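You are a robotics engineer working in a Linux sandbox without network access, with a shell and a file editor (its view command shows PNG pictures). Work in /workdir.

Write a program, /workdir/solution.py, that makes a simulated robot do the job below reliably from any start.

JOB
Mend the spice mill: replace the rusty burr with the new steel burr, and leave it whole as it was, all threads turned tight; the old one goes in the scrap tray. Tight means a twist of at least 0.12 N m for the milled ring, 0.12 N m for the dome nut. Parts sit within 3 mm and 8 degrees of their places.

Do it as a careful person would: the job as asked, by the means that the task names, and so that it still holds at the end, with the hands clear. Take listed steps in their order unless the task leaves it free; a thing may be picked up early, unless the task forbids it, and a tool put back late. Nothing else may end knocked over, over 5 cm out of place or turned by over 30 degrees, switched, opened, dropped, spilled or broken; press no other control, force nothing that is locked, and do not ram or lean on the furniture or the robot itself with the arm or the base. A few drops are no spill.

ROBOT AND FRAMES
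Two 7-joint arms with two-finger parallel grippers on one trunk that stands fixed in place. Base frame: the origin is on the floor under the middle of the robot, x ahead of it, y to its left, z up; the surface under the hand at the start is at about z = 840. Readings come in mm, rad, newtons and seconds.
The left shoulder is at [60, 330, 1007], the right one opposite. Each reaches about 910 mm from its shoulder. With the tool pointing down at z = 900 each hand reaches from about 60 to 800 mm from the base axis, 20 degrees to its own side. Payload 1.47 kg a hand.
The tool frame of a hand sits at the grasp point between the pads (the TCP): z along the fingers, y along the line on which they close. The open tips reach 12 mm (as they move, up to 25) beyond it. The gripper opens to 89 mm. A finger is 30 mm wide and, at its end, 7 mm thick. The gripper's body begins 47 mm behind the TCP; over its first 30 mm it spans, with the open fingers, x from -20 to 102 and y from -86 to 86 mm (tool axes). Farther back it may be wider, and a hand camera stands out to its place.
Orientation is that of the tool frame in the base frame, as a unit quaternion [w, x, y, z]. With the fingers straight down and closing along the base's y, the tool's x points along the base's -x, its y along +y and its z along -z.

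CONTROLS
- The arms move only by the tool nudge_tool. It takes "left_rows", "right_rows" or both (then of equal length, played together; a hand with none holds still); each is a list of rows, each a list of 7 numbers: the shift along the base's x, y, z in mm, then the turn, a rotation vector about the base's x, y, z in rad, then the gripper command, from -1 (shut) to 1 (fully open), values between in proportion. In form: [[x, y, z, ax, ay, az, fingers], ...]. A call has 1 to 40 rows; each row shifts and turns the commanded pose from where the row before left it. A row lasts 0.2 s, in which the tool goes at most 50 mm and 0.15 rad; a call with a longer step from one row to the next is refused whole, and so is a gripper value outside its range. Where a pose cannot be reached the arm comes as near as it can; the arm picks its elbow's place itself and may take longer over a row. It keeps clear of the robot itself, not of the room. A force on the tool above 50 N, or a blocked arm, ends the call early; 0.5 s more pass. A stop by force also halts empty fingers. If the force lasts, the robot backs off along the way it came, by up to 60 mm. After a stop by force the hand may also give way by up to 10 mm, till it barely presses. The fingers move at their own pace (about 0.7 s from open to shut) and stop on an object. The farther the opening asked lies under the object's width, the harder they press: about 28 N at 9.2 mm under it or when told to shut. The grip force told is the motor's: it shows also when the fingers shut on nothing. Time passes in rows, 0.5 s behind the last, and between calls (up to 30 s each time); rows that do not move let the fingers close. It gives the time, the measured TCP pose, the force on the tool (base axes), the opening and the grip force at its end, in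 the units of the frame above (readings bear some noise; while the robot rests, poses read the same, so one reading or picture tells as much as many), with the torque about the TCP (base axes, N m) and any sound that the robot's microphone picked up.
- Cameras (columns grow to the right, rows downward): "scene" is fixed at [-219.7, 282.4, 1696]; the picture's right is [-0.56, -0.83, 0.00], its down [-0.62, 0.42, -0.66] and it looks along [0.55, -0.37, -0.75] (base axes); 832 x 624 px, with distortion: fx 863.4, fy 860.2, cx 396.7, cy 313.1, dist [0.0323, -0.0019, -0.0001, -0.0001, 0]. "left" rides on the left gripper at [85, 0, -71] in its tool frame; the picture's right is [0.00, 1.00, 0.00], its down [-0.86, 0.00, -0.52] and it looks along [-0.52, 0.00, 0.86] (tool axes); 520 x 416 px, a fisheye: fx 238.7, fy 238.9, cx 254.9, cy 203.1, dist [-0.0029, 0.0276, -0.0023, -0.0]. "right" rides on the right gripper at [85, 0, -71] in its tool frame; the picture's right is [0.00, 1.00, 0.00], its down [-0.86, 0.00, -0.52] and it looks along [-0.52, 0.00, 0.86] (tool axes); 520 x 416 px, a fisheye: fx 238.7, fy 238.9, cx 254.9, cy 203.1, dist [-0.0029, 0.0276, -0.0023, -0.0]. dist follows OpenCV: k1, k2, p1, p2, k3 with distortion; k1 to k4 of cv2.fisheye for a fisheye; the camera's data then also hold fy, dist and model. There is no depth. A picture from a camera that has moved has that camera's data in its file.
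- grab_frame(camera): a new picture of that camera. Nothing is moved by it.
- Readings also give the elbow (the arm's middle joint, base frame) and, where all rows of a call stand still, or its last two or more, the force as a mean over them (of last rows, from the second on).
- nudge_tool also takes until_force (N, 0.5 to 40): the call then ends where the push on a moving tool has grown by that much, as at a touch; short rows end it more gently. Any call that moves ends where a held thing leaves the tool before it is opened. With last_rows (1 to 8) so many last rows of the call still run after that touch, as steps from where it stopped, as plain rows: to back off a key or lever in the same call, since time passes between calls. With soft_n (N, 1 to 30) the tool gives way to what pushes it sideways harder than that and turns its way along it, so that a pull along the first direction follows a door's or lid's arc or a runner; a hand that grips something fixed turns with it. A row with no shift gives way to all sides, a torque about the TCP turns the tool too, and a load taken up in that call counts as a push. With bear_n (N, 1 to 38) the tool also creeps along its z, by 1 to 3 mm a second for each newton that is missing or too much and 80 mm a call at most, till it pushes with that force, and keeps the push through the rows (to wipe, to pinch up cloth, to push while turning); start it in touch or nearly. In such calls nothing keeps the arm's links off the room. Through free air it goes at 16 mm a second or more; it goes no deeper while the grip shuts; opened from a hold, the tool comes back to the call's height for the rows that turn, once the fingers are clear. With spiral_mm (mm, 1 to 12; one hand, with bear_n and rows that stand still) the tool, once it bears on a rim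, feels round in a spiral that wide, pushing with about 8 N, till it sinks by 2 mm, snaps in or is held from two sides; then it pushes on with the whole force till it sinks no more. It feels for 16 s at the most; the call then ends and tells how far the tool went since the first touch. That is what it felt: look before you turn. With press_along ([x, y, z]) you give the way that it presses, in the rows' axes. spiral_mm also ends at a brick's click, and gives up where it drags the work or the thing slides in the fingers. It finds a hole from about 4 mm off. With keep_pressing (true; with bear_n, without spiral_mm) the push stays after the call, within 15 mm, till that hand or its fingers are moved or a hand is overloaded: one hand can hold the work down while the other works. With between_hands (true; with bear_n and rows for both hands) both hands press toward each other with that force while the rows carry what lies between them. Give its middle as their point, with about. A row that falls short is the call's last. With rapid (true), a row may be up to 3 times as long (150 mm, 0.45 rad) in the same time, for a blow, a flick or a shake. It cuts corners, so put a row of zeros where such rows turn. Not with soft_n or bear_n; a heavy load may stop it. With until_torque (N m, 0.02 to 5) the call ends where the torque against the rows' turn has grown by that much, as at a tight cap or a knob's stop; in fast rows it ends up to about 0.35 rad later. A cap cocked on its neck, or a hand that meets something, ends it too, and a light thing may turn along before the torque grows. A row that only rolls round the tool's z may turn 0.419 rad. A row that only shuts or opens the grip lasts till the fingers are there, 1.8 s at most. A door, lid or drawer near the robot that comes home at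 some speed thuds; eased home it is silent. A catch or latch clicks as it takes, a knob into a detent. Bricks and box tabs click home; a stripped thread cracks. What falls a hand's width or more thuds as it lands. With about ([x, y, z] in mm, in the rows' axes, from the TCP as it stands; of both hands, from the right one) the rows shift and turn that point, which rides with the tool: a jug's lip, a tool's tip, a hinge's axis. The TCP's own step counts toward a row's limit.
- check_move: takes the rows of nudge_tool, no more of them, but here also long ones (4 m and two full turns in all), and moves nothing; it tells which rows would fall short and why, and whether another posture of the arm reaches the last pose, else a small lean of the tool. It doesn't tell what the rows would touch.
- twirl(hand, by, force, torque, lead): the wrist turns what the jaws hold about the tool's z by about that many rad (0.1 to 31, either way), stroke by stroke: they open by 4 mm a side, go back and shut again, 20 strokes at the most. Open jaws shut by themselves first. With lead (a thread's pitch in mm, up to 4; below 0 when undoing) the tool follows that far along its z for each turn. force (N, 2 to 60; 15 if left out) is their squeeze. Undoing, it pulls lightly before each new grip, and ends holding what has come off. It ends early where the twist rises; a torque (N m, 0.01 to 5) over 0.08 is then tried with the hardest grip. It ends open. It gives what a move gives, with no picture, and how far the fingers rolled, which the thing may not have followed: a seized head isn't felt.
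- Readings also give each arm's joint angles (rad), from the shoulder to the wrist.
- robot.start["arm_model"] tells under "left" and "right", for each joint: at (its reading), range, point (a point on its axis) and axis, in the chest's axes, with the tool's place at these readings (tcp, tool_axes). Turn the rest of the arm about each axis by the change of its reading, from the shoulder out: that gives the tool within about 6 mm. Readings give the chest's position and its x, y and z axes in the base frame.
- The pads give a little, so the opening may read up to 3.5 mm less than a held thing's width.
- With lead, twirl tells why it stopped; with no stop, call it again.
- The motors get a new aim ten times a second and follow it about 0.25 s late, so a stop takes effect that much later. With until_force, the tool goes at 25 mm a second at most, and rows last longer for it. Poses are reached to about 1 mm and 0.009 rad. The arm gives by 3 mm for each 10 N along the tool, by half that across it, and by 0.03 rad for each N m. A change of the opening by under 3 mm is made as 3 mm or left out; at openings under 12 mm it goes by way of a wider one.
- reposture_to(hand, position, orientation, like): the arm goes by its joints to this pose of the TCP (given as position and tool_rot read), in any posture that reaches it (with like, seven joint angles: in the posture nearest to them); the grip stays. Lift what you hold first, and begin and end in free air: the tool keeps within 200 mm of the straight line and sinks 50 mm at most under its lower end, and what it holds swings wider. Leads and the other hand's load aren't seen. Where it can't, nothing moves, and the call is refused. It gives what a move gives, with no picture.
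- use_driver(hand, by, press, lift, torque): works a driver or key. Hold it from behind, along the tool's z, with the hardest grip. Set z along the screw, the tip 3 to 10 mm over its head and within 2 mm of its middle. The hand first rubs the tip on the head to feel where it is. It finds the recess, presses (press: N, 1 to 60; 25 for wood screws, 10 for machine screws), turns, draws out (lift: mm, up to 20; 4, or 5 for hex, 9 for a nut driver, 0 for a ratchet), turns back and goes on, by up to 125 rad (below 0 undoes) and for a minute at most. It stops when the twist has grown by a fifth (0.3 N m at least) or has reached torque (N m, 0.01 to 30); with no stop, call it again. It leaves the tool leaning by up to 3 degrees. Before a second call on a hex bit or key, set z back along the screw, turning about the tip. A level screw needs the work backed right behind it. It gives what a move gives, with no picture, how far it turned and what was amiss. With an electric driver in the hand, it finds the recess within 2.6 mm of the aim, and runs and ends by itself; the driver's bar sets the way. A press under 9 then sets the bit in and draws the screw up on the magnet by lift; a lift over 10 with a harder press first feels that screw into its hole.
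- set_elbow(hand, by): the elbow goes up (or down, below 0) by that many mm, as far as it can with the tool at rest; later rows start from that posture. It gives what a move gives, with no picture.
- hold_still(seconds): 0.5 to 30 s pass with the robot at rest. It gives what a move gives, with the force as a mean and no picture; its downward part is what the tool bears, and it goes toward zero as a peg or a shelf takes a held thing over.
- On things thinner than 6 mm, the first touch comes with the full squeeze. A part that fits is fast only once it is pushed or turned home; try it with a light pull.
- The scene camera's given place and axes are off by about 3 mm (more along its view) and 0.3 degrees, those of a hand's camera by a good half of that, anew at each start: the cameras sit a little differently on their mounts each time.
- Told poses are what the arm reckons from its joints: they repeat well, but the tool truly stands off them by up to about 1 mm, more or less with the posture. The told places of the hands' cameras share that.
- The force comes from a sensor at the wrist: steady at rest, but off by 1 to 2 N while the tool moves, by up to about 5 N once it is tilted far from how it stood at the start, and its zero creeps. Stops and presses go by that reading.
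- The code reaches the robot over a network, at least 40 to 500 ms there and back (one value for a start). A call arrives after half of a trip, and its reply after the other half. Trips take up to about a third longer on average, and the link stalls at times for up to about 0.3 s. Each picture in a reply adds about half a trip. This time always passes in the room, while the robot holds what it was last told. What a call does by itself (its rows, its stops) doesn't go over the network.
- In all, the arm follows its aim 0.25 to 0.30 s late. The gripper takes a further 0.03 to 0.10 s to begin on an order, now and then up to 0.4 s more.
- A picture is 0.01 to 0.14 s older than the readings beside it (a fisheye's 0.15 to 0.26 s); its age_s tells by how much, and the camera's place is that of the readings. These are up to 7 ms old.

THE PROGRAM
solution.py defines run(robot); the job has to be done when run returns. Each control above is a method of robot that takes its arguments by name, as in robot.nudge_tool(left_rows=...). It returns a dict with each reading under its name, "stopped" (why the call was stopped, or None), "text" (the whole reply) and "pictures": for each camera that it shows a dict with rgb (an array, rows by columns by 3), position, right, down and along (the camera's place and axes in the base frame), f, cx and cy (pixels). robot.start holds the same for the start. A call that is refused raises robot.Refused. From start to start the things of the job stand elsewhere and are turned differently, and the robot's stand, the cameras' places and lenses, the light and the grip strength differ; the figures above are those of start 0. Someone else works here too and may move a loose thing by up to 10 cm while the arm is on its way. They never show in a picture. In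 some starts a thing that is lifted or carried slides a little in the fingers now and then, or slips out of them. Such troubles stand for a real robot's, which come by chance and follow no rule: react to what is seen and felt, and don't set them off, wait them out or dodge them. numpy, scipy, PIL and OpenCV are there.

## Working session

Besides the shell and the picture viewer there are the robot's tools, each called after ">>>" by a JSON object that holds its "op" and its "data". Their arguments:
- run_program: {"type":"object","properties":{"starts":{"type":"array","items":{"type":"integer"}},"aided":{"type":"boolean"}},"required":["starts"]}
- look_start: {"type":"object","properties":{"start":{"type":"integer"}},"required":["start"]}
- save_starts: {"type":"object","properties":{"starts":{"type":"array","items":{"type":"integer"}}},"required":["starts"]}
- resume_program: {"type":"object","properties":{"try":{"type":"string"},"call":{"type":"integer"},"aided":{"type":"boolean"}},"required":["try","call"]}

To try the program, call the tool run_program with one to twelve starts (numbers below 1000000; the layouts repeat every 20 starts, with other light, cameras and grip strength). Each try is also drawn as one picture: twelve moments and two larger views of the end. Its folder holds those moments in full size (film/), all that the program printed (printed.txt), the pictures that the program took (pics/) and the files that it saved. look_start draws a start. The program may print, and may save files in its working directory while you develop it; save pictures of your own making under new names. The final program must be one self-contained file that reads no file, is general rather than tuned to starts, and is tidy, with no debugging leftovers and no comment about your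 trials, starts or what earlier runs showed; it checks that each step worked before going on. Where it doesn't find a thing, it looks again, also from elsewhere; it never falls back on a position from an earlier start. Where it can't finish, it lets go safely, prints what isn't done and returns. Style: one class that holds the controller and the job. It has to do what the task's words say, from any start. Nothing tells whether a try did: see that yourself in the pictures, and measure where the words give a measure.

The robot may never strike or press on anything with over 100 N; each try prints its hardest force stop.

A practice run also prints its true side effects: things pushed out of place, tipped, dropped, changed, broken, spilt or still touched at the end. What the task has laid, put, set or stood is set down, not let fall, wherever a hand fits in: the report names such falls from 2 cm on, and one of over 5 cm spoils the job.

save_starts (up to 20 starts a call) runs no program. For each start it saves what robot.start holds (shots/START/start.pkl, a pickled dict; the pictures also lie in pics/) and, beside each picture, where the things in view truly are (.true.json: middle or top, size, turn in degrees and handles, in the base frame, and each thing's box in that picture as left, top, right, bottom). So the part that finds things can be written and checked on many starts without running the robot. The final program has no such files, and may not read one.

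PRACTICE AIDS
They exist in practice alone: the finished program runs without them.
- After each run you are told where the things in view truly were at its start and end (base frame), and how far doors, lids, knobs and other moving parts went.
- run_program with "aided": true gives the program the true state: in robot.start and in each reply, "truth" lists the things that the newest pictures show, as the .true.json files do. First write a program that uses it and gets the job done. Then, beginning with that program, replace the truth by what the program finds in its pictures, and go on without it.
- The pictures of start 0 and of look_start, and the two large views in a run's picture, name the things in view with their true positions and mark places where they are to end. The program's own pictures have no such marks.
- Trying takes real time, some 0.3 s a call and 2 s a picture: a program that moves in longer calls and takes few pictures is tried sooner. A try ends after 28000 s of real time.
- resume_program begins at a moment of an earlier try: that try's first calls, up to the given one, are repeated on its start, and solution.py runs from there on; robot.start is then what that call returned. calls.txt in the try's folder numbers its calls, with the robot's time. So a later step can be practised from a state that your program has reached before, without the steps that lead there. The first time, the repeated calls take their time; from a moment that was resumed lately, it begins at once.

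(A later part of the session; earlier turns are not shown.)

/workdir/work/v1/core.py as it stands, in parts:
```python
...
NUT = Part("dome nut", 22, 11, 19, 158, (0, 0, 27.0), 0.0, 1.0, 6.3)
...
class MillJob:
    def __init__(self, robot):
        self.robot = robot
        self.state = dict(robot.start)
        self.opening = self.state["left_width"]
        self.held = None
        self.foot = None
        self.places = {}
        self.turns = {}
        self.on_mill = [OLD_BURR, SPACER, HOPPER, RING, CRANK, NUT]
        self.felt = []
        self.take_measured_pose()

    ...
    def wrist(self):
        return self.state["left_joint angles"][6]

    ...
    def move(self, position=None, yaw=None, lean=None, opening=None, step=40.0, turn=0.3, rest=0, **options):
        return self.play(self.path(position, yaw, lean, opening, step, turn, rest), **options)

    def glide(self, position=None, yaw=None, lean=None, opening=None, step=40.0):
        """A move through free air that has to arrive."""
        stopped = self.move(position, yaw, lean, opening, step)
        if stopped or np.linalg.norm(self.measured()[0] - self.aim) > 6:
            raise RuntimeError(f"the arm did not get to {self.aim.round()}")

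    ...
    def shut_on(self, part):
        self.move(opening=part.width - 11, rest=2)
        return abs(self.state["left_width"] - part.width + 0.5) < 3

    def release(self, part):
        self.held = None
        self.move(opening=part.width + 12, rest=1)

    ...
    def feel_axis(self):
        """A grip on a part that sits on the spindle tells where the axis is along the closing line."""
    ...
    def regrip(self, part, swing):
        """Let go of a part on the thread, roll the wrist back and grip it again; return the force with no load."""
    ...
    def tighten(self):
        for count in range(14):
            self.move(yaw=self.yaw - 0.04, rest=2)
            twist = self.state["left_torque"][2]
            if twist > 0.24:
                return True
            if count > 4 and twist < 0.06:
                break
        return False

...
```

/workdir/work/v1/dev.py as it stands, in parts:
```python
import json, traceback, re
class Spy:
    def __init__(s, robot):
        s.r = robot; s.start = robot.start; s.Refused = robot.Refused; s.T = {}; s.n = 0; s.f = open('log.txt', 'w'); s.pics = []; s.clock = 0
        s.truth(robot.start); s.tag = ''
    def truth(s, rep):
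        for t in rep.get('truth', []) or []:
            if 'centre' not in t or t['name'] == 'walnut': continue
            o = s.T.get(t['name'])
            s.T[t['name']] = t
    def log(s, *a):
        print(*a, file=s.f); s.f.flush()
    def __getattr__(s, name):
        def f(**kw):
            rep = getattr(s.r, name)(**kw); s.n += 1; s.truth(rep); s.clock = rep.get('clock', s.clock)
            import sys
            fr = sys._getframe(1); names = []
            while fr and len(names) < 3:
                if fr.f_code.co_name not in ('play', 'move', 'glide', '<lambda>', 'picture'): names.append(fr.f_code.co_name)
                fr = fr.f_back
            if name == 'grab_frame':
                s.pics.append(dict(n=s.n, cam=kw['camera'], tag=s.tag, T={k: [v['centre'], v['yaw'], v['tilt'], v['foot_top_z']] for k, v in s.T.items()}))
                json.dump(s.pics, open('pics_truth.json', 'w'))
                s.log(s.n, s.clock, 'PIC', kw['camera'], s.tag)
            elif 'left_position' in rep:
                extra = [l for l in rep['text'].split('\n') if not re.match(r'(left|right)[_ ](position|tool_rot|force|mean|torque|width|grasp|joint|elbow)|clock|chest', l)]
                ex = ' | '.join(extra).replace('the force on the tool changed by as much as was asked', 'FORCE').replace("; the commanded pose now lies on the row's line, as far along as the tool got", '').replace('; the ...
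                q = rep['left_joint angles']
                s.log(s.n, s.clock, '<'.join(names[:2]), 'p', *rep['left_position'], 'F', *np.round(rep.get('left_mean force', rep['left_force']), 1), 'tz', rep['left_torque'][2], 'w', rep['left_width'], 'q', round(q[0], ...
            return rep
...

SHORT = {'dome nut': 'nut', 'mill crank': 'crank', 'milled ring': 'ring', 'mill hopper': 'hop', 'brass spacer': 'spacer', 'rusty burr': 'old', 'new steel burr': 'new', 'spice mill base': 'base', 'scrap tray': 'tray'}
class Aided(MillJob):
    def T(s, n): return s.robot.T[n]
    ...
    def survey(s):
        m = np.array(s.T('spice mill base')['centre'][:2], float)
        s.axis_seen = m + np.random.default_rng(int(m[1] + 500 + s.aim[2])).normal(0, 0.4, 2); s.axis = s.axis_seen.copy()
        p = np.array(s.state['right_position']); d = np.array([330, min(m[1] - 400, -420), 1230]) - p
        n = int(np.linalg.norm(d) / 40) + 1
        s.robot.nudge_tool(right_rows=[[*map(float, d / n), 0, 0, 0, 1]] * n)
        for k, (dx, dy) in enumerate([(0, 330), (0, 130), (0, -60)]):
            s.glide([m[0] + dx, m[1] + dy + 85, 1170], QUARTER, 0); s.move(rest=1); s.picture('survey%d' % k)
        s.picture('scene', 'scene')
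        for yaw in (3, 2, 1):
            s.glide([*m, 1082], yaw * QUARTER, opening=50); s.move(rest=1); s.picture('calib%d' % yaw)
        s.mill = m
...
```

```bash
cd /workdir; grep -h '##' runs/015_start13/log.txt | grep -v look | cut -c1-200; echo; grep -n "screw_on\|tighten" runs/015_start13/log.txt | head -0; awk '/## in dome/{f=1} f' runs/015_start13/log.txt | cut -c1-150 | head -75
```

```text
   ## DONE 20 87 nut [382, 260] y-154 t0 z840 130 s axis [370.25 -29.67] base [370, -30] y-90 t0 z840 crank [370, -63] y-89 t6 z980 0.0
   ## DONE 87 103 crank [480, 278] y-89 t0 z840 24 s axis [370.25 -29.67] base [370, -30] y-90 t0 z840 crank [480, 278] y-89 t0 z840 0.0
   ## DONE 103 167 ring [331, 320] y-156 t0 z840 129 s axis [370.3  -29.67] base [370, -30] y-90 t0 z840 crank [480, 278] y-89 t0 z840 0.0
   ## DONE 167 191 hop [409, 399] y-90 t0 z840 33 s axis [370.29 -29.67] base [370, -30] y-90 t0 z840 crank [480, 278] y-89 t0 z840 0.0
   ## DONE 191 211 spacer [251, 300] y-90 t0 z840 31 s axis [370.28 -29.67] base [370, -30] y-90 t0 z840 crank [480, 278] y-89 t0 z840 0.0
   ## DONE 211 229 old [419, 139] y-90 t0 z844 32 s axis [370.28 -29.68] base [370, -30] y-90 t0 z840 crank [480, 278] y-89 t0 z840 0.0
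   ## in new steel burr 0.2 new [370, -30] y-46 t0 z910 foot [370.6 -30.1 910.2] axis [370.28 -29.68]
   ## DONE 229 253 new [370, -30] y-46 t0 z910 39 s axis [370.28 -29.68] base [370, -30] y-90 t0 z840 crank [480, 278] y-89 t0 z840 0.0
   ## in brass spacer -0.0 spacer [370, -30] y-90 t0 z939 foot [370.  -29.7 939. ] axis [370.28 -29.68]
   ## DONE 253 274 spacer [370, -30] y-90 t0 z939 35 s axis [370.28 -29.68] base [370, -30] y-90 t0 z840 crank [480, 278] y-89 t0 z840 0.0
   ## in mill hopper -0.4 hop [370, -30] y-90 t0 z910 foot [370.6 -30.3 909.6] axis [370.28 -29.68]
   ## DONE 274 302 hop [370, -30] y-90 t0 z910 44 s axis [370.28 -29.68] base [370, -30] y-90 t0 z840 crank [480, 278] y-89 t0 z840 0.0
   ## in milled ring -0.1 ring [370, -30] y11 t0 z983 foot [370.4 -29.7 983.4] axis [370.28 -29.68]
   ## DONE 302 362 ring [370, -30] y5 t0 z976 140 s axis [370.31 -29.68] base [370, -30] y-90 t0 z840 crank [480, 278] y-89 t0 z840 6.002819381724221
   ## in mill crank 0.2 crank [371, -62] y-88 t0 z986 foot [370.6 -29.7 986.2] axis [370.31 -29.68]
   ## DONE 362 391 crank [371, -63] y-88 t5 z981 37 s axis [370.31 -29.68] base [370, -30] y-90 t0 z840 crank [371, -63] y-88 t5 z981 6.002819381724221
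   ## in dome nut -0.3 nut [370, -30] y13 t0 z1004 foot [ 370.2  -29.5 1004. ] axis [370.31 -29.68]
   ## DONE 391 497 nut [370, -30] y-25 t0 z998 199 s axis [370.3  -29.68] base [370, -30] y-90 t0 z840 crank [367, -62] y-96 t0 z986 6.047885279495679

   ## in dome nut -0.3 nut [370, -30] y13 t0 z1004 foot [ 370.2  -29.5 1004. ] axis [370.31 -29.68]
413 729.7 screw_on<fit p 370.2 -30.3 1031.8 F 0.3 -0.2 -0.5 tz 0.01 w 21.6 q 0.44 2.2 
414 735.1 stroke<screw_on p 370.5 -30.1 1031.0 F -0.6 2.8 -2.1 tz 0.03 w 21.6 q 0.46 -2.2 
415 736.5 on_thread<screw_on p 370.5 -30.1 1031.0 F 0.6 2.1 -8.6 tz 0.0 w 21.6 q 0.46 -2.19 
416 737.4 on_thread<screw_on p 370.5 -30.2 1031.0 F -0.9 3.8 -4.2 tz 0.0 w 21.6 q 0.46 -2.19 
417 738.2 screw_on<fit p 370.5 -30.2 1031.0 F -0.4 3.5 -5.7 tz 0.0 w 21.6 q 0.46 -2.19 
418 743.1 regrip<screw_on p 370.8 -30.3 1033.1 F 0.3 -0.3 -0.3 tz 0.01 w 32.0 q 0.43 2.19 
419 744.8 shut_on<regrip p 370.4 -30.2 1033.0 F -0.6 0.1 -0.2 tz 0.01 w 21.6 q 0.43 2.19 
420 748.4 stroke<screw_on p 370.5 -29.8 1032.3 F -0.9 3.0 0.4 tz 0.02 w 21.6 q 0.45 -2.2 
421 752.5 regrip<screw_on p 369.9 -30.8 1031.6 F 0.4 -0.0 -0.1 tz 0.0 w 31.7 q 0.42 2.2 
422 753.9 shut_on<regrip p 369.8 -30.8 1031.5 F 0.2 0.2 -0.0 tz 0.01 w 21.6 q 0.42 2.2 
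423 758.4 stroke<screw_on p 371.4 -29.8 1030.7 F 1.9 1.8 -0.5 tz 0.03 w 21.6 q 0.45 -2.2 
424 762.8 regrip<screw_on p 370.2 -30.5 1031.0 F 0.3 -0.2 -0.4 tz 0.01 w 32.0 q 0.42 2.2 
425 764.2 shut_on<regrip p 370.0 -30.5 1031.1 F -0.0 -0.1 -0.2 tz 0.01 w 21.2 q 0.42 2.2 
426 768.9 stroke<screw_on p 370.8 -29.6 1030.5 F 1.3 2.4 1.7 tz 0.01 w 21.2 q 0.44 -2.21 
427 773.1 regrip<screw_on p 370.2 -30.6 1029.5 F 0.4 -0.1 -0.4 tz 0.01 w 32.4 q 0.42 2.21 
428 774.8 shut_on<regrip p 370.2 -30.6 1029.5 F 0.6 -0.2 -0.3 tz -0.01 w 21.2 q 0.42 2.21 
429 779.0 stroke<screw_on p 371.0 -30.0 1028.2 F 2.0 1.8 -0.4 tz 0.02 w 21.2 q 0.44 -2.2 
430 783.3 regrip<screw_on p 369.9 -30.4 1028.6 F 0.5 -0.3 -0.3 tz 0.0 w 31.7 q 0.42 2.2 
431 784.7 shut_on<regrip p 370.0 -30.4 1028.6 F 0.8 -0.4 -0.3 tz -0.01 w 21.6 q 0.42 2.19 
432 789.1 stroke<screw_on p 371.0 -29.8 1027.7 F 0.9 2.0 1.4 tz 0.02 w 21.6 q 0.44 -2.19 
433 793.2 regrip<screw_on p 370.5 -30.2 1027.5 F 0.3 -0.5 0.0 tz 0.0 w 32.0 q 0.42 2.19 
434 794.6 shut_on<regrip p 370.0 -30.2 1027.5 F -0.2 -0.2 0.2 tz 0.01 w 21.6 q 0.42 2.19 
435 799.1 stroke<screw_on p 370.7 -29.8 1026.9 F -2.5 2.9 1.6 tz 0.03 w 21.6 q 0.44 -2.2 
436 803.5 regrip<screw_on p 370.2 -30.4 1026.1 F 0.4 -0.3 -0.4 tz 0.0 w 31.7 q 0.41 2.19 
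437 805.0 shut_on<regrip p 370.1 -30.4 1026.1 F 0.3 -0.2 -0.3 tz 0.01 w 21.6 q 0.41 2.19 
438 814.0 stroke<screw_on p 371.1 -29.9 1025.5 F 1.6 2.2 -0.2 tz 0.02 w 21.6 q 0.44 -2.19 
439 818.1 regrip<screw_on p 370.5 -30.3 1025.8 F 0.2 -0.4 -0.4 tz 0.01 w 32.0 q 0.42 2.19 
440 819.5 shut_on<regrip p 370.1 -30.2 1025.7 F -0.6 0.0 -0.4 tz 0.0 w 21.2 q 0.42 2.19 
441 825.8 stroke<screw_on p 370.4 -29.5 1025.1 F -0.1 0.3 -0.4 tz -0.05 w 21.2 q 0.43 -0.59 stopped in row 21: the torque grew by the amount asked
442 827.1 tighten<screw_on p 370.4 -29.5 1025.1 F -0.0 -0.2 0.0 tz 0.06 w 21.2 q 0.43 -0.63 
443 828.3 tighten<screw_on p 370.4 -29.5 1025.1 F 0.2 -0.2 -0.1 tz 0.07 w 21.2 q 0.43 -0.67 
444 829.6 tighten<screw_on p 370.4 -29.5 1025.1 F 0.2 -0.1 -0.2 tz 0.1 w 21.2 q 0.43 -0.71 
445 830.8 tighten<screw_on p 370.5 -29.5 1025.1 F 0.2 -0.4 -0.3 tz 0.1 w 21.2 q 0.43 -0.74 
446 832.1 tighten<screw_on p 370.5 -29.5 1025.1 F 0.2 -0.4 -0.3 tz 0.14 w 21.2 q 0.43 -0.78 
447 833.3 tighten<screw_on p 370.5 -29.5 1025.0 F 0.1 -0.5 -0.2 tz 0.11 w 21.2 q 0.43 -0.82 
448 834.6 tighten<screw_on p 370.5 -29.4 1025.0 F 0.3 -0.5 -0.2 tz 0.12 w 21.2 q 0.43 -0.86 
449 835.8 tighten<screw_on p 370.6 -29.3 1025.0 F 0.4 -0.4 -0.1 tz 0.14 w 21.6 q 0.43 -0.91 
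450 837.0 tighten<screw_on p 370.6 -29.3 1025.0 F 0.0 -0.4 0.2 tz 0.2 w 21.6 q 0.43 -0.94 
451 838.3 tighten<screw_on p 370.6 -29.2 1025.0 F 0.2 0.0 -0.3 tz 0.11 w 21.6 q 0.43 -0.98 
452 839.5 tighten<screw_on p 370.7 -29.1 1025.0 F 0.1 -0.3 -0.1 tz 0.12 w 21.6 q 0.43 -1.03 
453 840.8 tighten<screw_on p 370.7 -29.1 1025.0 F 0.3 -0.2 -0.0 tz 0.13 w 21.6 q 0.43 -1.07 
454 842.0 tighten<screw_on p 370.8 -29.0 1025.0 F 0.2 -0.2 -0.0 tz 0.1 w 21.6 q 0.43 -1.1 
455 843.3 tighten<screw_on p 370.8 -29.0 1025.0 F 0.5 -0.4 0.3 tz 0.09 w 21.6 q 0.43 -1.15 
456 846.9 regrip<screw_on p 370.6 -29.5 1025.0 F 0.3 -0.2 -0.0 tz 0.01 w 31.7 q 0.42 2.19 
457 848.4 shut_on<regrip p 370.6 -29.5 1025.0 F 0.2 -0.1 0.1 tz 0.02 w 21.6 q 0.42 2.19 
458 849.2 stroke<screw_on p 370.5 -29.6 1025.0 F 0.6 -1.1 -0.1 tz -0.11 w 21.6 q 0.42 2.18 stopped in row 2: the torque grew by the amount asked
459 850.4 tighten<screw_on p 370.6 -29.5 1025.0 F 0.1 -0.2 -0.1 tz 0.16 w 21.6 q 0.42 2.15 
460 851.7 tighten<screw_on p 370.6 -29.5 1025.0 F 0.3 -0.2 -0.6 tz 0.19 w 21.6 q 0.42 2.11 
461 852.9 tighten<screw_on p 370.6 -29.4 1025.0 F 0.6 -0.4 -0.4 tz 0.14 w 21.6 q 0.42 2.07 
462 854.1 tighten<screw_on p 370.6 -29.4 1025.0 F 0.3 -0.2 -0.3 tz 0.12 w 21.6 q 0.42 2.03 
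463 855.4 tighten<screw_on p 370.7 -29.4 1025.0 F 0.1 0.0 -0.2 tz 0.12 w 21.6 q 0.42 1.99 
464 856.6 tighten<screw_on p 370.7 -29.4 1025.0 F 0.7 -0.1 -0.0 tz 0.11 w 21.2 q 0.42 1.95 
465 857.9 tighten<screw_on p 370.7 -29.3 1025.0 F 0.5 -0.1 -0.4 tz 0.14 w 21.2 q 0.42 1.91 
466 859.1 tighten<screw_on p 370.8 -29.3 1025.0 F 0.7 -0.3 -0.4 tz 0.12 w 21.2 q 0.42 1.87 
467 860.4 tighten<screw_on p 370.8 -29.3 1025.0 F 0.6 -0.2 -0.3 tz 0.13 w 21.2 q 0.42 1.83 
468 861.6 tighten<screw_on p 370.9 -29.3 1025.0 F 0.3 -0.3 -0.3 tz 0.13 w 21.2 q 0.42 1.79 
469 862.9 tighten<screw_on p 370.8 -29.1 1025.1 F 0.8 -0.4 -0.2 tz 0.16 w 21.6 q 0.42 1.75 
470 864.1 tighten<screw_on p 370.8 -29.1 1025.1 F 0.6 -0.2 -0.4 tz 0.18 w 21.6 q 0.42 1.71 
471 865.4 tighten<screw_on p 370.8 -29.1 1025.1 F 2.4 -0.8 -0.1 tz 0.16 w 21.6 q 0.42 1.67 
472 866.6 tighten<screw_on p 370.7 -29.3 1025.1 F 0.8 -0.3 -0.3 tz 0.08 w 21.6 q 0.42 1.63 
473 868.9 regrip<screw_on p 370.3 -29.5 1025.2 F 0.0 0.1 -0.3 tz 0.01 w 32.4 q 0.42 2.2 
474 870.3 shut_on<regrip p 370.4 -29.6 1025.3 F 0.2 0.1 -0.1 tz 0.04 w 21.2 q 0.42 2.2 
475 871.2 stroke<screw_on p 370.3 -29.7 1025.2 F 0.6 -0.7 -0.3 tz -0.09 w 21.2 q 0.42 2.18 stopped in row 2: the torque grew by the amount asked
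476 872.4 tighten<screw_on p 370.4 -29.6 1025.2 F -0.2 0.1 -0.3 tz 0.19 w 21.2 q 0.42 2.15 
477 873.7 tighten<screw_on p 370.4 -29.5 1025.2 F 0.3 0.1 -0.1 tz 0.16 w 21.6 q 0.42 2.11 
478 874.9 tighten<screw_on p 370.4 -29.5 1025.2 F 0.2 -0.2 -0.2 tz 0.13 w 21.6 q 0.42 2.07 
479 876.2 tighten<screw_on p 370.5 -29.4 1025.2 F 0.3 -0.4 -0.4 tz 0.1 w 21.6 q 0.42 2.03 
480 877.4 tighten<screw_on p 370.5 -29.4 1025.2 F 0.5 -0.3 -0.3 tz 0.13 w 21.6 q 0.42 1.99 
481 878.6 tighten<screw_on p 370.6 -29.3 1025.2 F 0.2 0.1 -0.2 tz 0.11 w 21.6 q 0.42 1.95 
482 879.9 tighten<screw_on p 370.6 -29.3 1025.2 F 0.3 -0.3 -0.1 tz 0.07 w 21.6 q 0.42 1.91 
483 881.1 tighten<screw_on p 370.6 -29.3 1025.2 F 0.2 0.0 -0.1 tz 0.12 w 21.2 q 0.42 1.87 
484 882.4 tighten<screw_on p 370.7 -29.3 1025.2 F 0.3 -0.5 -0.4 tz 0.12 w 21.2 q 0.42 1.83 
485 883.6 tighten<screw_on p 370.8 -29.2 1025.2 F 0.4 -0.3 -0.5 tz 0.14 w 21.2 q 0.42 1.79 
486 884.9 tighten<screw_on p 371.0 -29.3 1025.2 F 0.4 -0.4 -0.6 tz 0.14 w 21.2 q 0.42 1.75 
```

```bash
cd /workdir; grep -h '##' runs/015_start8/log.txt | grep -v "look" | cut -c1-170 | tail -22;  awk '/## in dome/{f=1} f' runs/015_start8/log.txt | cut -c1-150 | sed -n '20,60p'; tail -12 runs/015_start16/log.txt | cut -c1-200
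```

```text
   ## DONE 20 86 nut [340, 301] y173 t0 z840 129 s axis [469.97  19.87] base [470, 20] y-90 t0 z840 crank [470, -13] y-89 t6 z980 0.0
   ## DONE 86 110 crank [521, 357] y-89 t0 z840 32 s axis [469.97  19.87] base [470, 20] y-90 t0 z840 crank [521, 357] y-89 t0 z840 0.0
   ## DONE 110 176 ring [440, 360] y-143 t0 z840 135 s axis [469.89  19.88] base [470, 20] y-90 t0 z840 crank [521, 357] y-89 t0 z840 0.0
   ## DONE 176 197 hop [340, 411] y-90 t0 z840 31 s axis [469.89  19.89] base [470, 20] y-90 t0 z840 crank [521, 357] y-89 t0 z840 0.0
   ## DONE 197 213 spacer [470, 439] y-90 t0 z840 26 s axis [469.89  19.88] base [470, 20] y-90 t0 z840 crank [521, 357] y-89 t0 z840 0.0
   ## DONE 213 237 old [442, 228] y-90 t0 z844 37 s axis [469.9   19.89] base [470, 20] y-90 t0 z840 crank [521, 357] y-89 t0 z840 0.0
   ## in new steel burr 0.0 new [470, 20] y153 t0 z910 foot [470.1  19.5 910. ] axis [469.9   19.89]
   ## DONE 237 262 new [470, 20] y153 t0 z910 41 s axis [469.9   19.89] base [470, 20] y-90 t0 z840 crank [521, 357] y-89 t0 z840 0.0
   ## in brass spacer 0.1 spacer [470, 20] y-90 t0 z939 foot [469.7  19.6 939.1] axis [469.9   19.89]
   ## DONE 262 291 spacer [470, 20] y-90 t0 z939 45 s axis [469.9   19.89] base [470, 20] y-90 t0 z840 crank [521, 357] y-89 t0 z840 0.0
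   ## in mill hopper -0.1 hop [470, 20] y-90 t0 z910 foot [469.9  19.6 909.9] axis [469.9   19.89]
   ## DONE 291 315 hop [470, 20] y-90 t0 z910 41 s axis [469.9   19.89] base [470, 20] y-90 t0 z840 crank [521, 357] y-89 t0 z840 0.0
   ## in milled ring 0.0 ring [470, 20] y38 t0 z983 foot [469.9  19.7 983.5] axis [469.9   19.89]
   ## DONE 315 373 ring [470, 20] y32 t0 z976 139 s axis [469.88  19.88] base [470, 20] y-90 t0 z840 crank [521, 357] y-89 t0 z840 5.995547704523745
   ## in mill crank -0.1 crank [470, -13] y-90 t0 z986 foot [470.3  19.8 985.9] axis [469.88  19.88]
   ## DONE 373 395 crank [470, -13] y-89 t6 z980 31 s axis [469.88  19.88] base [470, 20] y-90 t0 z840 crank [470, -13] y-89 t6 z980 5.995547704523745
   ## in dome nut -0.5 nut [470, 20] y-7 t0 z1004 foot [ 469.8   19.7 1003.8] axis [469.88  19.88]
   ## DONE 395 4521 nut [470, 20] y-59 t0 z998 5756 s axis [469.91  19.91] base [470, 20] y-94 t0 z840 crank [450, -6] y-128 t0 z986 6.400923426503889
435 800.2 shut_on<regrip p 469.9 19.3 1026.8 F -0.7 0.4 0.6 tz -0.01 w 21.4 q 0.9 2.19 
436 805.1 stroke<screw_on p 470.1 20.2 1026.2 F 0.6 2.8 2.7 tz -0.02 w 21.4 q 0.72 -2.17 
437 809.1 regrip<screw_on p 470.0 19.7 1025.2 F -0.4 0.0 0.5 tz 0.0 w 31.6 q 0.95 2.17 
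438 810.6 shut_on<regrip p 469.7 19.6 1025.2 F -1.3 0.1 0.6 tz 0.0 w 21.4 q 0.95 2.17 
439 814.3 stroke<screw_on p 470.2 20.1 1024.5 F 0.5 2.6 0.5 tz 0.0 w 21.4 q 0.79 -2.19 
440 818.4 regrip<screw_on p 470.1 19.3 1024.6 F -0.3 0.1 0.6 tz -0.01 w 32.4 q 0.9 2.19 
441 820.1 shut_on<regrip p 469.8 19.3 1024.6 F -1.2 0.4 0.7 tz 0.0 w 21.4 q 0.9 2.19 
442 827.1 stroke<screw_on p 470.5 20.1 1023.7 F 0.9 2.5 0.7 tz 0.01 w 21.4 q 0.72 -2.18 
443 831.2 regrip<screw_on p 469.9 19.2 1024.2 F -0.3 0.1 0.5 tz 0.0 w 31.6 q 0.95 2.17 
444 832.9 shut_on<regrip p 469.9 19.2 1024.2 F -0.5 0.3 0.5 tz -0.02 w 21.1 q 0.95 2.17 
445 838.6 stroke<screw_on p 469.6 20.6 1023.9 F -1.3 0.5 1.0 tz -0.06 w 21.1 q 0.77 -0.39 stopped in row 20: the torque grew by the amount asked
446 839.9 tighten<screw_on p 469.6 20.6 1023.9 F -0.5 -0.0 0.5 tz 0.04 w 21.1 q 0.77 -0.42 
447 841.1 tighten<screw_on p 469.7 20.6 1023.9 F -0.4 0.0 0.6 tz 0.05 w 21.1 q 0.76 -0.46 
448 842.4 tighten<screw_on p 469.7 20.7 1023.9 F -0.3 -0.1 0.7 tz 0.08 w 21.1 q 0.76 -0.5 
449 843.7 tighten<screw_on p 469.7 20.7 1023.9 F -0.2 -0.2 0.5 tz 0.08 w 21.1 q 0.76 -0.55 
450 845.0 tighten<screw_on p 469.7 20.7 1023.9 F -0.6 -0.2 0.6 tz 0.1 w 21.1 q 0.75 -0.58 
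451 846.3 tighten<screw_on p 469.7 20.7 1023.9 F -0.5 -0.1 0.6 tz 0.13 w 21.1 q 0.75 -0.62 
452 847.5 tighten<screw_on p 469.8 20.8 1023.9 F -0.6 -0.0 0.6 tz 0.07 w 21.4 q 0.75 -0.67 
453 848.8 tighten<screw_on p 469.8 20.8 1023.9 F -0.4 0.0 0.6 tz 0.11 w 21.4 q 0.75 -0.7 
454 850.1 tighten<screw_on p 469.8 20.8 1023.9 F -0.3 0.1 0.5 tz 0.15 w 21.4 q 0.74 -0.74 
455 851.4 tighten<screw_on p 469.8 20.9 1023.9 F -0.5 0.2 0.6 tz 0.09 w 21.4 q 0.74 -0.78 
456 852.7 tighten<screw_on p 469.8 20.9 1023.9 F -0.3 -0.0 0.4 tz 0.11 w 21.4 q 0.74 -0.82 
457 853.9 tighten<screw_on p 469.9 20.9 1023.9 F -0.5 -0.1 0.3 tz 0.11 w 21.4 q 0.74 -0.86 
458 855.2 tighten<screw_on p 469.9 20.9 1023.9 F -0.4 0.1 0.4 tz 0.11 w 21.4 q 0.73 -0.9 
459 856.5 tighten<screw_on p 469.9 20.9 1023.9 F -0.5 0.0 0.7 tz 0.11 w 21.1 q 0.73 -0.94 
460 860.0 regrip<screw_on p 469.3 19.5 1023.8 F -0.4 0.3 0.3 tz 0.0 w 32.4 q 0.82 2.18 
461 861.7 shut_on<regrip p 469.8 19.5 1023.8 F 0.9 -0.2 0.3 tz 0.0 w 21.1 q 0.82 2.18 
462 862.6 stroke<screw_on p 469.8 19.4 1023.8 F 0.2 -0.7 0.7 tz -0.13 w 21.1 q 0.81 2.16 stopped in row 2: the torque grew by the amount asked
463 863.9 tighten<screw_on p 469.8 19.6 1023.8 F -0.6 -0.1 0.7 tz 0.16 w 21.1 q 0.81 2.13 
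464 865.2 tighten<screw_on p 469.8 19.8 1023.8 F -0.8 0.3 0.5 tz 0.15 w 21.1 q 0.81 2.08 
465 866.4 tighten<screw_on p 470.0 19.9 1023.9 F -0.9 0.2 0.7 tz 0.14 w 21.1 q 0.81 2.05 
466 867.7 tighten<screw_on p 470.0 20.0 1023.9 F -0.7 0.2 0.6 tz 0.1 w 21.4 q 0.81 2.0 
467 869.0 tighten<screw_on p 470.0 20.0 1023.9 F -0.6 0.2 0.4 tz 0.1 w 21.4 q 0.8 1.96 
468 870.3 tighten<screw_on p 470.0 20.0 1023.8 F -0.6 0.1 0.7 tz 0.11 w 21.4 q 0.8 1.92 
469 871.6 tighten<screw_on p 470.0 19.9 1023.8 F -0.5 -0.0 0.5 tz 0.09 w 21.4 q 0.8 1.88 
470 872.8 tighten<screw_on p 470.0 20.0 1023.8 F -0.4 0.0 0.2 tz 0.05 w 21.4 q 0.79 1.84 
471 875.3 regrip<screw_on p 470.0 20.0 1023.8 F -0.5 0.0 0.4 tz 0.01 w 31.6 q 0.81 2.19 
472 876.8 shut_on<regrip p 470.0 20.0 1023.8 F -0.8 0.1 0.5 tz 0.0 w 21.4 q 0.81 2.19 
473 877.7 stroke<screw_on p 470.0 19.8 1023.8 F -0.6 0.0 0.5 tz -0.13 w 21.1 q 0.8 2.18 stopped in row 2: the torque grew by the amount asked
474 879.0 tighten<screw_on p 470.0 20.0 1023.8 F -0.9 0.3 0.1 tz 0.11 w 21.1 q 0.8 2.15 
475 880.2 tighten<screw_on p 470.0 19.9 1023.8 F -0.6 0.2 0.3 tz 0.12 w 21.1 q 0.8 2.11 
    place = self.look_at(part)
  File "solution.py", line 380, in look_at
    s.move(rest=1); s.picture('look ' + part.name + (' mill' if part in s.on_mill else ' table'))
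                    ~~~~~~~~~^^^^^^^^^^^^^^^^^^^^^^^^^^^^^^^^^^^^^^^^^^^^^^^^^^^^^^^^^^^^^^^^^^^^
  File "solution.py", line 363, in picture
    s.robot.tag = tag; return s.robot.grab_frame(camera=cam)['pictures'][cam]
                              ~~~~~~~~~~~~~~~~~~^^^^^^^^^^^^
  File "solution.py", line 336, in f
    s.pics.append(dict(n=s.n, cam=kw['camera'], tag=s.tag, T={k: [v['centre'], v['yaw'], v['tilt'], v['foot_top_z']] for k, v in s.T.items()}))
                                                                               ~^^^^^^^
KeyError: 'yaw'
```

```bash
cd /workdir; ls -l --time-style=full-iso runs/015_start*/log.txt runs/015_start13/pics/00[0-9]*png | cut -c30-120; python3 - <<'E'
import pickle,re
for s in range(20):
    pass
E
grep -h "tighten" runs/015_start13/log.txt | head -12 | cut -c1-110; grep -c . runs/015_start1/log.txt; grep -h "MOVED\|slipped\|  at\|then" runs/015_start*/printed.txt; sed -n '20,50p' runs/015_start13/log.txt | cut -c1-120
```

```text
18 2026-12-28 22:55:39.005488167 +0000 runs/015_start1/log.txt
51 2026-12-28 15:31:15.183357915 +0000 runs/015_start13/log.txt
10 1970-01-01 00:00:00.000000000 +0000 runs/015_start13/pics/000_left.png
80 1970-01-01 00:00:00.000000000 +0000 runs/015_start13/pics/000_right.png
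07 1970-01-01 00:00:00.000000000 +0000 runs/015_start13/pics/000_scene.png
89 1970-01-01 00:00:00.000000000 +0000 runs/015_start13/pics/005_left.png
38 1970-01-01 00:00:00.000000000 +0000 runs/015_start13/pics/009_left.png
60 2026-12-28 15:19:22.891019659 +0000 runs/015_start16/log.txt
44 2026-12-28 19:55:32.689640005 +0000 runs/015_start8/log.txt
354 653.5 tighten<screw_on p 370.0 -29.1 1002.5 F -0.4 0.0 -0.1 tz 0.17 w 31.1 q 0.43 -0.3 
355 654.7 tighten<screw_on p 370.0 -29.1 1002.5 F -0.0 -0.4 -0.2 tz 0.16 w 31.1 q 0.43 -0.35 
356 655.9 tighten<screw_on p 370.0 -29.1 1002.5 F -0.0 -0.3 -0.1 tz 0.15 w 31.1 q 0.43 -0.38 
357 657.2 tighten<screw_on p 370.0 -29.1 1002.5 F 0.2 -0.0 -0.5 tz 0.23 w 30.8 q 0.43 -0.42 
358 658.4 tighten<screw_on p 370.0 -29.0 1002.5 F 0.1 -0.1 0.2 tz 0.3 w 31.1 q 0.43 -0.47 
442 827.1 tighten<screw_on p 370.4 -29.5 1025.1 F -0.0 -0.2 0.0 tz 0.06 w 21.2 q 0.43 -0.63 
443 828.3 tighten<screw_on p 370.4 -29.5 1025.1 F 0.2 -0.2 -0.1 tz 0.07 w 21.2 q 0.43 -0.67 
444 829.6 tighten<screw_on p 370.4 -29.5 1025.1 F 0.2 -0.1 -0.2 tz 0.1 w 21.2 q 0.43 -0.71 
445 830.8 tighten<screw_on p 370.5 -29.5 1025.1 F 0.2 -0.4 -0.3 tz 0.1 w 21.2 q 0.43 -0.74 
446 832.1 tighten<screw_on p 370.5 -29.5 1025.1 F 0.2 -0.4 -0.3 tz 0.14 w 21.2 q 0.43 -0.78 
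447 833.3 tighten<screw_on p 370.5 -29.5 1025.0 F 0.1 -0.5 -0.2 tz 0.11 w 21.2 q 0.43 -0.82 
448 834.6 tighten<screw_on p 370.5 -29.4 1025.0 F 0.3 -0.5 -0.2 tz 0.12 w 21.2 q 0.43 -0.86 
7467
20 26.6 PIC left calib1
21 28.2 travel<look_at p 369.9 -29.7 1081.5 F 0.0 -0.5 -0.2 tz 0.0 w 52.7 q 0.74 -0.72 
22 29.2 look_at<take p 369.9 -29.7 1081.5 F 0.0 -0.4 0.0 tz 0.0 w 52.7 q 0.74 -0.72 
23 29.2 PIC left look dome nut mill
   ## look nut [370, -30] y-90 t0 z998 base [370, -30] y-90 t0 z840
24 30.2 take<carry p 370.3 -29.2 1049.9 F 0.0 0.2 0.2 tz -0.01 w 36.0 q 0.74 -0.72 
25 31.3 centre<take p 370.5 -29.2 1049.2 F 0.1 -0.3 0.3 tz 0.0 w 36.0 q 0.74 -0.72 
26 32.3 centre<take p 370.4 -30.3 1049.2 F -0.1 0.0 0.2 tz 0.0 w 36.0 q 0.74 -0.72 
27 33.4 centre<take p 369.7 -29.2 1049.2 F -0.1 0.0 -0.2 tz 0.0 w 36.0 q 0.74 -0.72 
28 34.4 centre<take p 370.6 -30.3 1049.1 F -0.2 0.1 0.1 tz -0.01 w 36.0 q 0.74 -0.72 
29 36.1 take<carry p 370.2 -30.3 1024.1 F 0.2 -0.1 -0.1 tz 0.0 w 36.0 q 0.73 -0.71 
30 37.1 centre<take p 370.1 -30.2 1024.4 F 0.0 0.0 0.0 tz 0.0 w 36.0 q 0.73 -0.71 
31 38.1 centre<take p 370.1 -29.2 1024.3 F 0.1 -0.1 -0.1 tz 0.0 w 36.0 q 0.73 -0.72 
32 39.2 centre<take p 370.3 -30.3 1024.3 F -0.1 0.0 0.2 tz 0.0 w 36.0 q 0.73 -0.71 
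33 40.2 centre<take p 370.0 -29.3 1024.3 F 0.0 -0.1 0.3 tz 0.0 w 36.0 q 0.73 -0.72 
34 41.7 shut_on<take p 370.2 -29.4 1024.3 F 0.5 -0.3 0.2 tz 0.01 w 21.6 q 0.73 -0.72 
35 44.3 regrip<unscrew p 370.2 -29.1 1024.4 F -0.0 -0.1 -0.0 tz 0.0 w 31.7 q 0.72 -2.2 
36 45.8 shut_on<regrip p 370.2 -29.8 1024.5 F 0.6 -2.0 -0.3 tz 0.0 w 21.6 q 0.72 -2.2 
37 49.2 stroke<unscrew p 370.5 -29.0 1025.0 F -0.2 -0.8 -1.8 tz 0.01 w 21.2 q 0.65 2.2 
38 50.7 on_thread<unscrew p 370.5 -29.0 1025.0 F 0.7 -1.2 -7.1 tz 0.02 w 21.2 q 0.65 2.2 
39 51.5 on_thread<unscrew p 370.5 -29.0 1025.0 F -0.4 0.2 -4.1 tz 0.02 w 21.2 q 0.65 2.2 
40 55.8 regrip<unscrew p 370.8 -29.2 1025.5 F -0.1 -0.1 0.0 tz 0.0 w 32.4 q 0.62 -2.2 
41 57.2 shut_on<regrip p 370.8 -29.5 1025.5 F 0.3 -1.0 0.1 tz -0.01 w 21.2 q 0.62 -2.2 
42 60.5 stroke<unscrew p 370.3 -30.0 1026.3 F 1.2 -2.8 -0.7 tz -0.02 w 21.2 q 0.57 2.2 
43 61.9 on_thread<unscrew p 370.3 -30.0 1026.3 F 2.2 -4.0 -5.0 tz 0.01 w 21.2 q 0.57 2.2 
44 62.7 on_thread<unscrew p 370.3 -29.9 1026.3 F 1.7 -3.2 -1.9 tz 0.01 w 21.2 q 0.57 2.2 
45 67.4 regrip<unscrew p 370.1 -28.8 1026.9 F 0.1 -0.1 0.1 tz 0.0 w 32.4 q 0.57 -2.21 
46 68.8 shut_on<regrip p 370.2 -29.5 1026.9 F 0.8 -2.0 -0.0 tz 0.0 w 21.6 q 0.57 -2.21 
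47 72.3 stroke<unscrew p 370.2 -29.7 1027.4 F 0.1 -0.2 0.6 tz 0.02 w 21.6 q 0.52 2.2 
48 73.8 on_thread<unscrew p 370.2 -29.7 1027.4 F 1.1 -1.3 -6.0 tz 0.02 w 21.6 q 0.52 2.2 
49 74.6 on_thread<unscrew p 370.2 -29.7 1027.4 F -0.4 0.4 -3.8 tz 0.01 w 21.6 q 0.52 2.2 
```

```bash
cd /workdir/work/v1; python3 - <<'E'
s=open('dev.py').read()
s=s.replace("for k, v in s.T.items()}))","for k, v in s.T.items() if 'yaw' in v and 'tilt' in v}))")
s=s.replace("            rep = getattr(s.r, name)(**kw); s.n += 1;","            if s.clock > LIMIT or s.n > 1200: raise SystemError('clock limit')\n            rep = getattr(s.r, name)(**kw); s.n += 1;")
s=s.replace("class Spy:","LIMIT = 1500\nclass Spy:")
open('dev.py','w').write(s)
E
cat > exp1.py <<'E'

LIMIT = 330
def run(robot):
    spy = Spy(robot); s = Aided(spy); L = spy.log
    m = np.array(s.T('spice mill base')['centre'][:2], float); s.axis_seen = m; s.axis = m.copy()
    p = np.array(s.state['right_position']); d = np.array([330, min(m[1] - 400, -420), 1230]) - p
    n = int(np.linalg.norm(d) / 40) + 1
    s.robot.nudge_tool(right_rows=[[*map(float, d / n), 0, 0, 0, 1]] * n)
    s.glide([*m, 1080], 2.9, 0, 34); s.glide([*m, 1025], step=10)
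    def st(tag): L('   ##', tag, 'tz', s.state['left_torque'][2], 'nut', s.T('dome nut')['yaw'], 'crank', s.T('mill crank')['yaw'], 'ring', s.T('milled ring')['yaw'], 'base', s.T('spice mill base')['yaw'], 'hand', round(math.degrees(s.yaw)), 'gf', s.state['left_grasp_force'], s.state['left_width'], (s.state['stopped'] or '')[:40])
    def loosen():
        s.regrip(NUT, 0 - s.wrist())
        for k in range(12):
            s.move(yaw=s.yaw + 0.15, turn=0.075)
            if k < 4: st('undo')
            if (s.T('dome nut')['yaw'] + 90 + 180) % 360 - 180 > 25: break
        st('loose')
    try:
        s.shut_on(NUT); s.feel_axis()
        for z, turn in ((1025, 0.04), (1018, 0.04), (1018, 0.15), (1025, 0.15)):
            s.release(NUT); s.move(np.r_[s.axis, z]); loosen()
            s.regrip(NUT, 1.0 - s.wrist())
            L('   ## variant', z, turn)
            for k in range(8):
                s.move(yaw=s.yaw - (0.16 if turn < 0.1 else 0.3), turn=turn); st('tight')
            for lim in (0.16, 0.2, 0.25):
                s.regrip(NUT, 1.0 - s.wrist()); s.move(yaw=s.yaw - 0.6, turn=turn, until_torque=lim); st('until %.2f' % lim)
        loosen(); s.release(NUT)
        rep = spy.twirl(hand='left', by=3, force=28, torque=0.25, lead=1); s.state.update(rep); st('twirl')
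    except Exception as e:
        print('FAILED', spy.n, spy.clock, repr(e)); spy.log(traceback.format_exc())
E
cat core.py dev.py exp1.py > ../../solution.py; cd ../..; python3 -c "import solution"
```

```text
(no output)
```

>>> {"op": "run_program", "data": {"starts": [13,1,8,6], "aided": true}}

```text
start 13: the program ran to its end; ended at 243 s after 148 calls; force stops 0; side effects: none; picture: runs/016_start13/film.png
truly, at the start (base frame, mm): new steel burr middle [291.0, 219.0, 854.0], turned -46.0 degrees; brass spacer middle [370.0, -30.0, 950.0], turned -90.0 degrees; mill hopper middle [370.0, -30.0, 943.0], turned -90.0 degrees; mill crank middle [370.0, -63.0, 1002.0], turned -90.0 degrees; milled ring middle [370.0, -30.0, 981.0], turned -90.0 degrees; dome nut middle [370.0, -30.0, 1007.0], turned -90.0 degrees; rusty burr middle [370.0, -30.0, 924.0], turned -90.0 degrees; scrap top [420.0, 140.0, 844.0], turned -90.0 degrees; spice mill base middle [370.0, -30.0, 923.0], turned -90.0 degrees; scrap tray middle [420.0, 140.0, 851.0], turned -90.0 degrees; spice mill leaflet middle [320.0, -325.0, 840.0], turned -90.0 degrees
truly, at the end (base frame, mm): new steel burr middle [291.0, 219.0, 854.0], turned -46.0 degrees; brass spacer middle [370.0, -30.0, 950.0], turned -90.0 degrees; mill hopper middle [370.0, -30.0, 943.0], turned -90.0 degrees; mill crank middle [368.0, -62.0, 1002.0], turned -94.0 degrees; milled ring middle [370.0, -30.0, 981.0], turned -92.0 degrees; dome nut middle [370.0, -30.0, 1007.0], turned -93.0 degrees; rusty burr middle [370.0, -30.0, 924.0], turned -90.0 degrees; scrap top [420.0, 140.0, 844.0], turned -90.0 degrees; spice mill base middle [370.0, -30.0, 923.0], turned -90.0 degrees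; scrap tray middle [420.0, 140.0, 851.0], turned -90.0 degrees; walnut middle [602.0, 102.0, 857.0], turned -166.0 degrees; nut bowl middle [630.0, 120.0, 859.0], turned 90.0 degrees; walnut middle [645.0, 111.0, 859.0], turned -31.0 degrees; spice mill leaflet middle [320.0, -325.0, 840.0], turned -90.0 degrees; walnut middle [630.0, 153.0, 857.0], turned 86.0 degrees; dry crust middle [770.0, -73.0, 855.0], turned -180.0 degrees

start 1: the program ran to its end; ended at 244 s after 135 calls; force stops 0; side effects: none; picture: runs/016_start1/film.png
truly, at the start (base frame, mm): new steel burr middle [313.0, -75.0, 854.0], turned -176.0 degrees; brass spacer middle [370.0, -180.0, 950.0], turned -90.0 degrees; mill hopper middle [370.0, -180.0, 943.0], turned -90.0 degrees; mill crank middle [370.0, -213.0, 1002.0], turned -90.0 degrees; milled ring middle [370.0, -180.0, 981.0], turned -90.0 degrees; dome nut middle [370.0, -180.0, 1007.0], turned -90.0 degrees; rusty burr middle [370.0, -180.0, 924.0], turned -90.0 degrees; scrap top [326.0, 55.0, 844.0], turned 42.0 degrees; scrap tray middle [326.0, 55.0, 851.0], turned 42.0 degrees; spice mill base middle [370.0, -180.0, 923.0], turned -90.0 degrees; walnut middle [602.0, -48.0, 857.0], turned -166.0 degrees; walnut middle [630.0, 3.0, 857.0], turned 86.0 degrees; nut bowl middle [630.0, -30.0, 859.0], turned 90.0 degrees; spice mill leaflet middle [320.0, -470.0, 840.0], turned -89.0 degrees; walnut middle [645.0, -39.0, 859.0], turned -31.0 degrees; orange half middle [600.0, 235.0, 871.0], turned 90.0 degrees
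truly, at the end (base frame, mm): new steel burr middle [313.0, -75.0, 854.0], turned -176.0 degrees; brass spacer middle [370.0, -180.0, 950.0], turned -90.0 degrees; mill hopper middle [370.0, -180.0, 943.0], turned -90.0 degrees; mill crank middle [367.0, -212.0, 1002.0], turned -96.0 degrees; milled ring middle [370.0, -180.0, 981.0], turned -93.0 degrees; dome nut middle [370.0, -180.0, 1007.0], turned -91.0 degrees; rusty burr middle [370.0, -180.0, 924.0], turned -90.0 degrees; scrap top [326.0, 55.0, 844.0], turned 42.0 degrees; spice mill base middle [370.0, -180.0, 923.0], turned -90.0 degrees; scrap tray middle [326.0, 55.0, 851.0], turned 42.0 degrees; walnut middle [602.0, -48.0, 857.0], turned -166.0 degrees; nut bowl middle [630.0, -30.0, 859.0], turned 90.0 degrees; spice mill leaflet middle [320.0, -470.0, 840.0], turned -89.0 degrees; walnut middle [645.0, -39.0, 859.0], turned -31.0 degrees; walnut middle [630.0, 3.0, 857.0], turned 86.0 degrees; crust dish middle [770.0, -250.0, 852.0], turned 90.0 degrees

start 8: the program ran to its end; ended at 239 s after 140 calls; force stops 0; side effects: none; picture: runs/016_start8/film.png
truly, at the start (base frame, mm): new steel burr middle [521.0, 126.0, 854.0], turned 156.0 degrees; brass spacer middle [470.0, 20.0, 950.0], turned -90.0 degrees; mill hopper middle [470.0, 20.0, 943.0], turned -90.0 degrees; mill crank middle [470.0, -13.0, 1002.0], turned -90.0 degrees; milled ring middle [470.0, 20.0, 981.0], turned -90.0 degrees; dome nut middle [470.0, 20.0, 1007.0], turned -90.0 degrees; rusty burr middle [470.0, 20.0, 924.0], turned -90.0 degrees; scrap top [442.0, 227.0, 844.0], turned 30.0 degrees; spice mill base middle [470.0, 20.0, 923.0], turned -90.0 degrees; spice mill leaflet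 middle [415.0, -268.0, 840.0], turned -91.0 degrees; scrap tray middle [442.0, 227.0, 851.0], turned 30.0 degrees
truly, at the end (base frame, mm): new steel burr middle [521.0, 126.0, 854.0], turned 156.0 degrees; brass spacer middle [470.0, 20.0, 950.0], turned -90.0 degrees; mill hopper middle [470.0, 20.0, 943.0], turned -90.0 degrees; mill crank middle [468.0, -13.0, 1002.0], turned -94.0 degrees; milled ring middle [470.0, 20.0, 981.0], turned -92.0 degrees; dome nut middle [470.0, 20.0, 1007.0], turned -90.0 degrees; rusty burr middle [470.0, 20.0, 924.0], turned -90.0 degrees; scrap top [442.0, 227.0, 844.0], turned 30.0 degrees; spice mill base middle [470.0, 20.0, 923.0], turned -90.0 degrees; scrap tray middle [442.0, 227.0, 851.0], turned 30.0 degrees; walnut middle [702.0, 152.0, 857.0], turned -166.0 degrees; nut bowl middle [730.0, 170.0, 859.0], turned 90.0 degrees; spice mill leaflet middle [415.0, -268.0, 840.0], turned -91.0 degrees; walnut middle [745.0, 161.0, 859.0], turned -31.0 degrees; walnut middle [730.0, 203.0, 857.0], turned 86.0 degrees; dry crust middle [846.0, -66.0, 855.0], turned -58.0 degrees

start 6: the program ran to its end; ended at 238 s after 148 calls; force stops 0; side effects: none; picture: runs/016_start6/film.png
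truly, at the start (base frame, mm): new steel burr middle [240.0, 48.0, 854.0], turned -150.0 degrees; brass spacer middle [370.0, -30.0, 950.0], turned -90.0 degrees; mill hopper middle [370.0, -30.0, 943.0], turned -90.0 degrees; mill crank middle [370.0, -62.0, 1002.0], turned -90.0 degrees; milled ring middle [370.0, -30.0, 981.0], turned -90.0 degrees; dome nut middle [370.0, -30.0, 1007.0], turned -90.0 degrees; rusty burr middle [370.0, -30.0, 924.0], turned -90.0 degrees; scrap top [346.0, 125.0, 844.0], turned 87.0 degrees; spice mill base middle [370.0, -30.0, 923.0], turned -90.0 degrees; scrap tray middle [346.0, 125.0, 851.0], turned 87.0 degrees; spice mill leaflet middle [320.0, -325.0, 840.0], turned -90.0 degrees
truly, at the end (base frame, mm): new steel burr middle [240.0, 48.0, 854.0], turned -150.0 degrees; brass spacer middle [370.0, -30.0, 950.0], turned -90.0 degrees; mill hopper middle [370.0, -30.0, 943.0], turned -90.0 degrees; mill crank middle [369.0, -62.0, 1002.0], turned -92.0 degrees; milled ring middle [370.0, -30.0, 981.0], turned -91.0 degrees; dome nut middle [370.0, -30.0, 1007.0], turned -91.0 degrees; rusty burr middle [370.0, -30.0, 924.0], turned -90.0 degrees; scrap top [346.0, 125.0, 844.0], turned 87.0 degrees; spice mill base middle [370.0, -30.0, 923.0], turned -90.0 degrees; scrap tray middle [346.0, 125.0, 851.0], turned 87.0 degrees; walnut middle [602.0, 102.0, 857.0], turned -166.0 degrees; nut bowl middle [630.0, 120.0, 859.0], turned 90.0 degrees; walnut middle [645.0, 112.0, 859.0], turned -31.0 degrees; spice mill leaflet middle [320.0, -325.0, 840.0], turned -90.0 degrees; walnut middle [630.0, 154.0, 857.0], turned 86.0 degrees; dry crust middle [746.0, -115.0, 855.0], turned -58.0 degrees
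```

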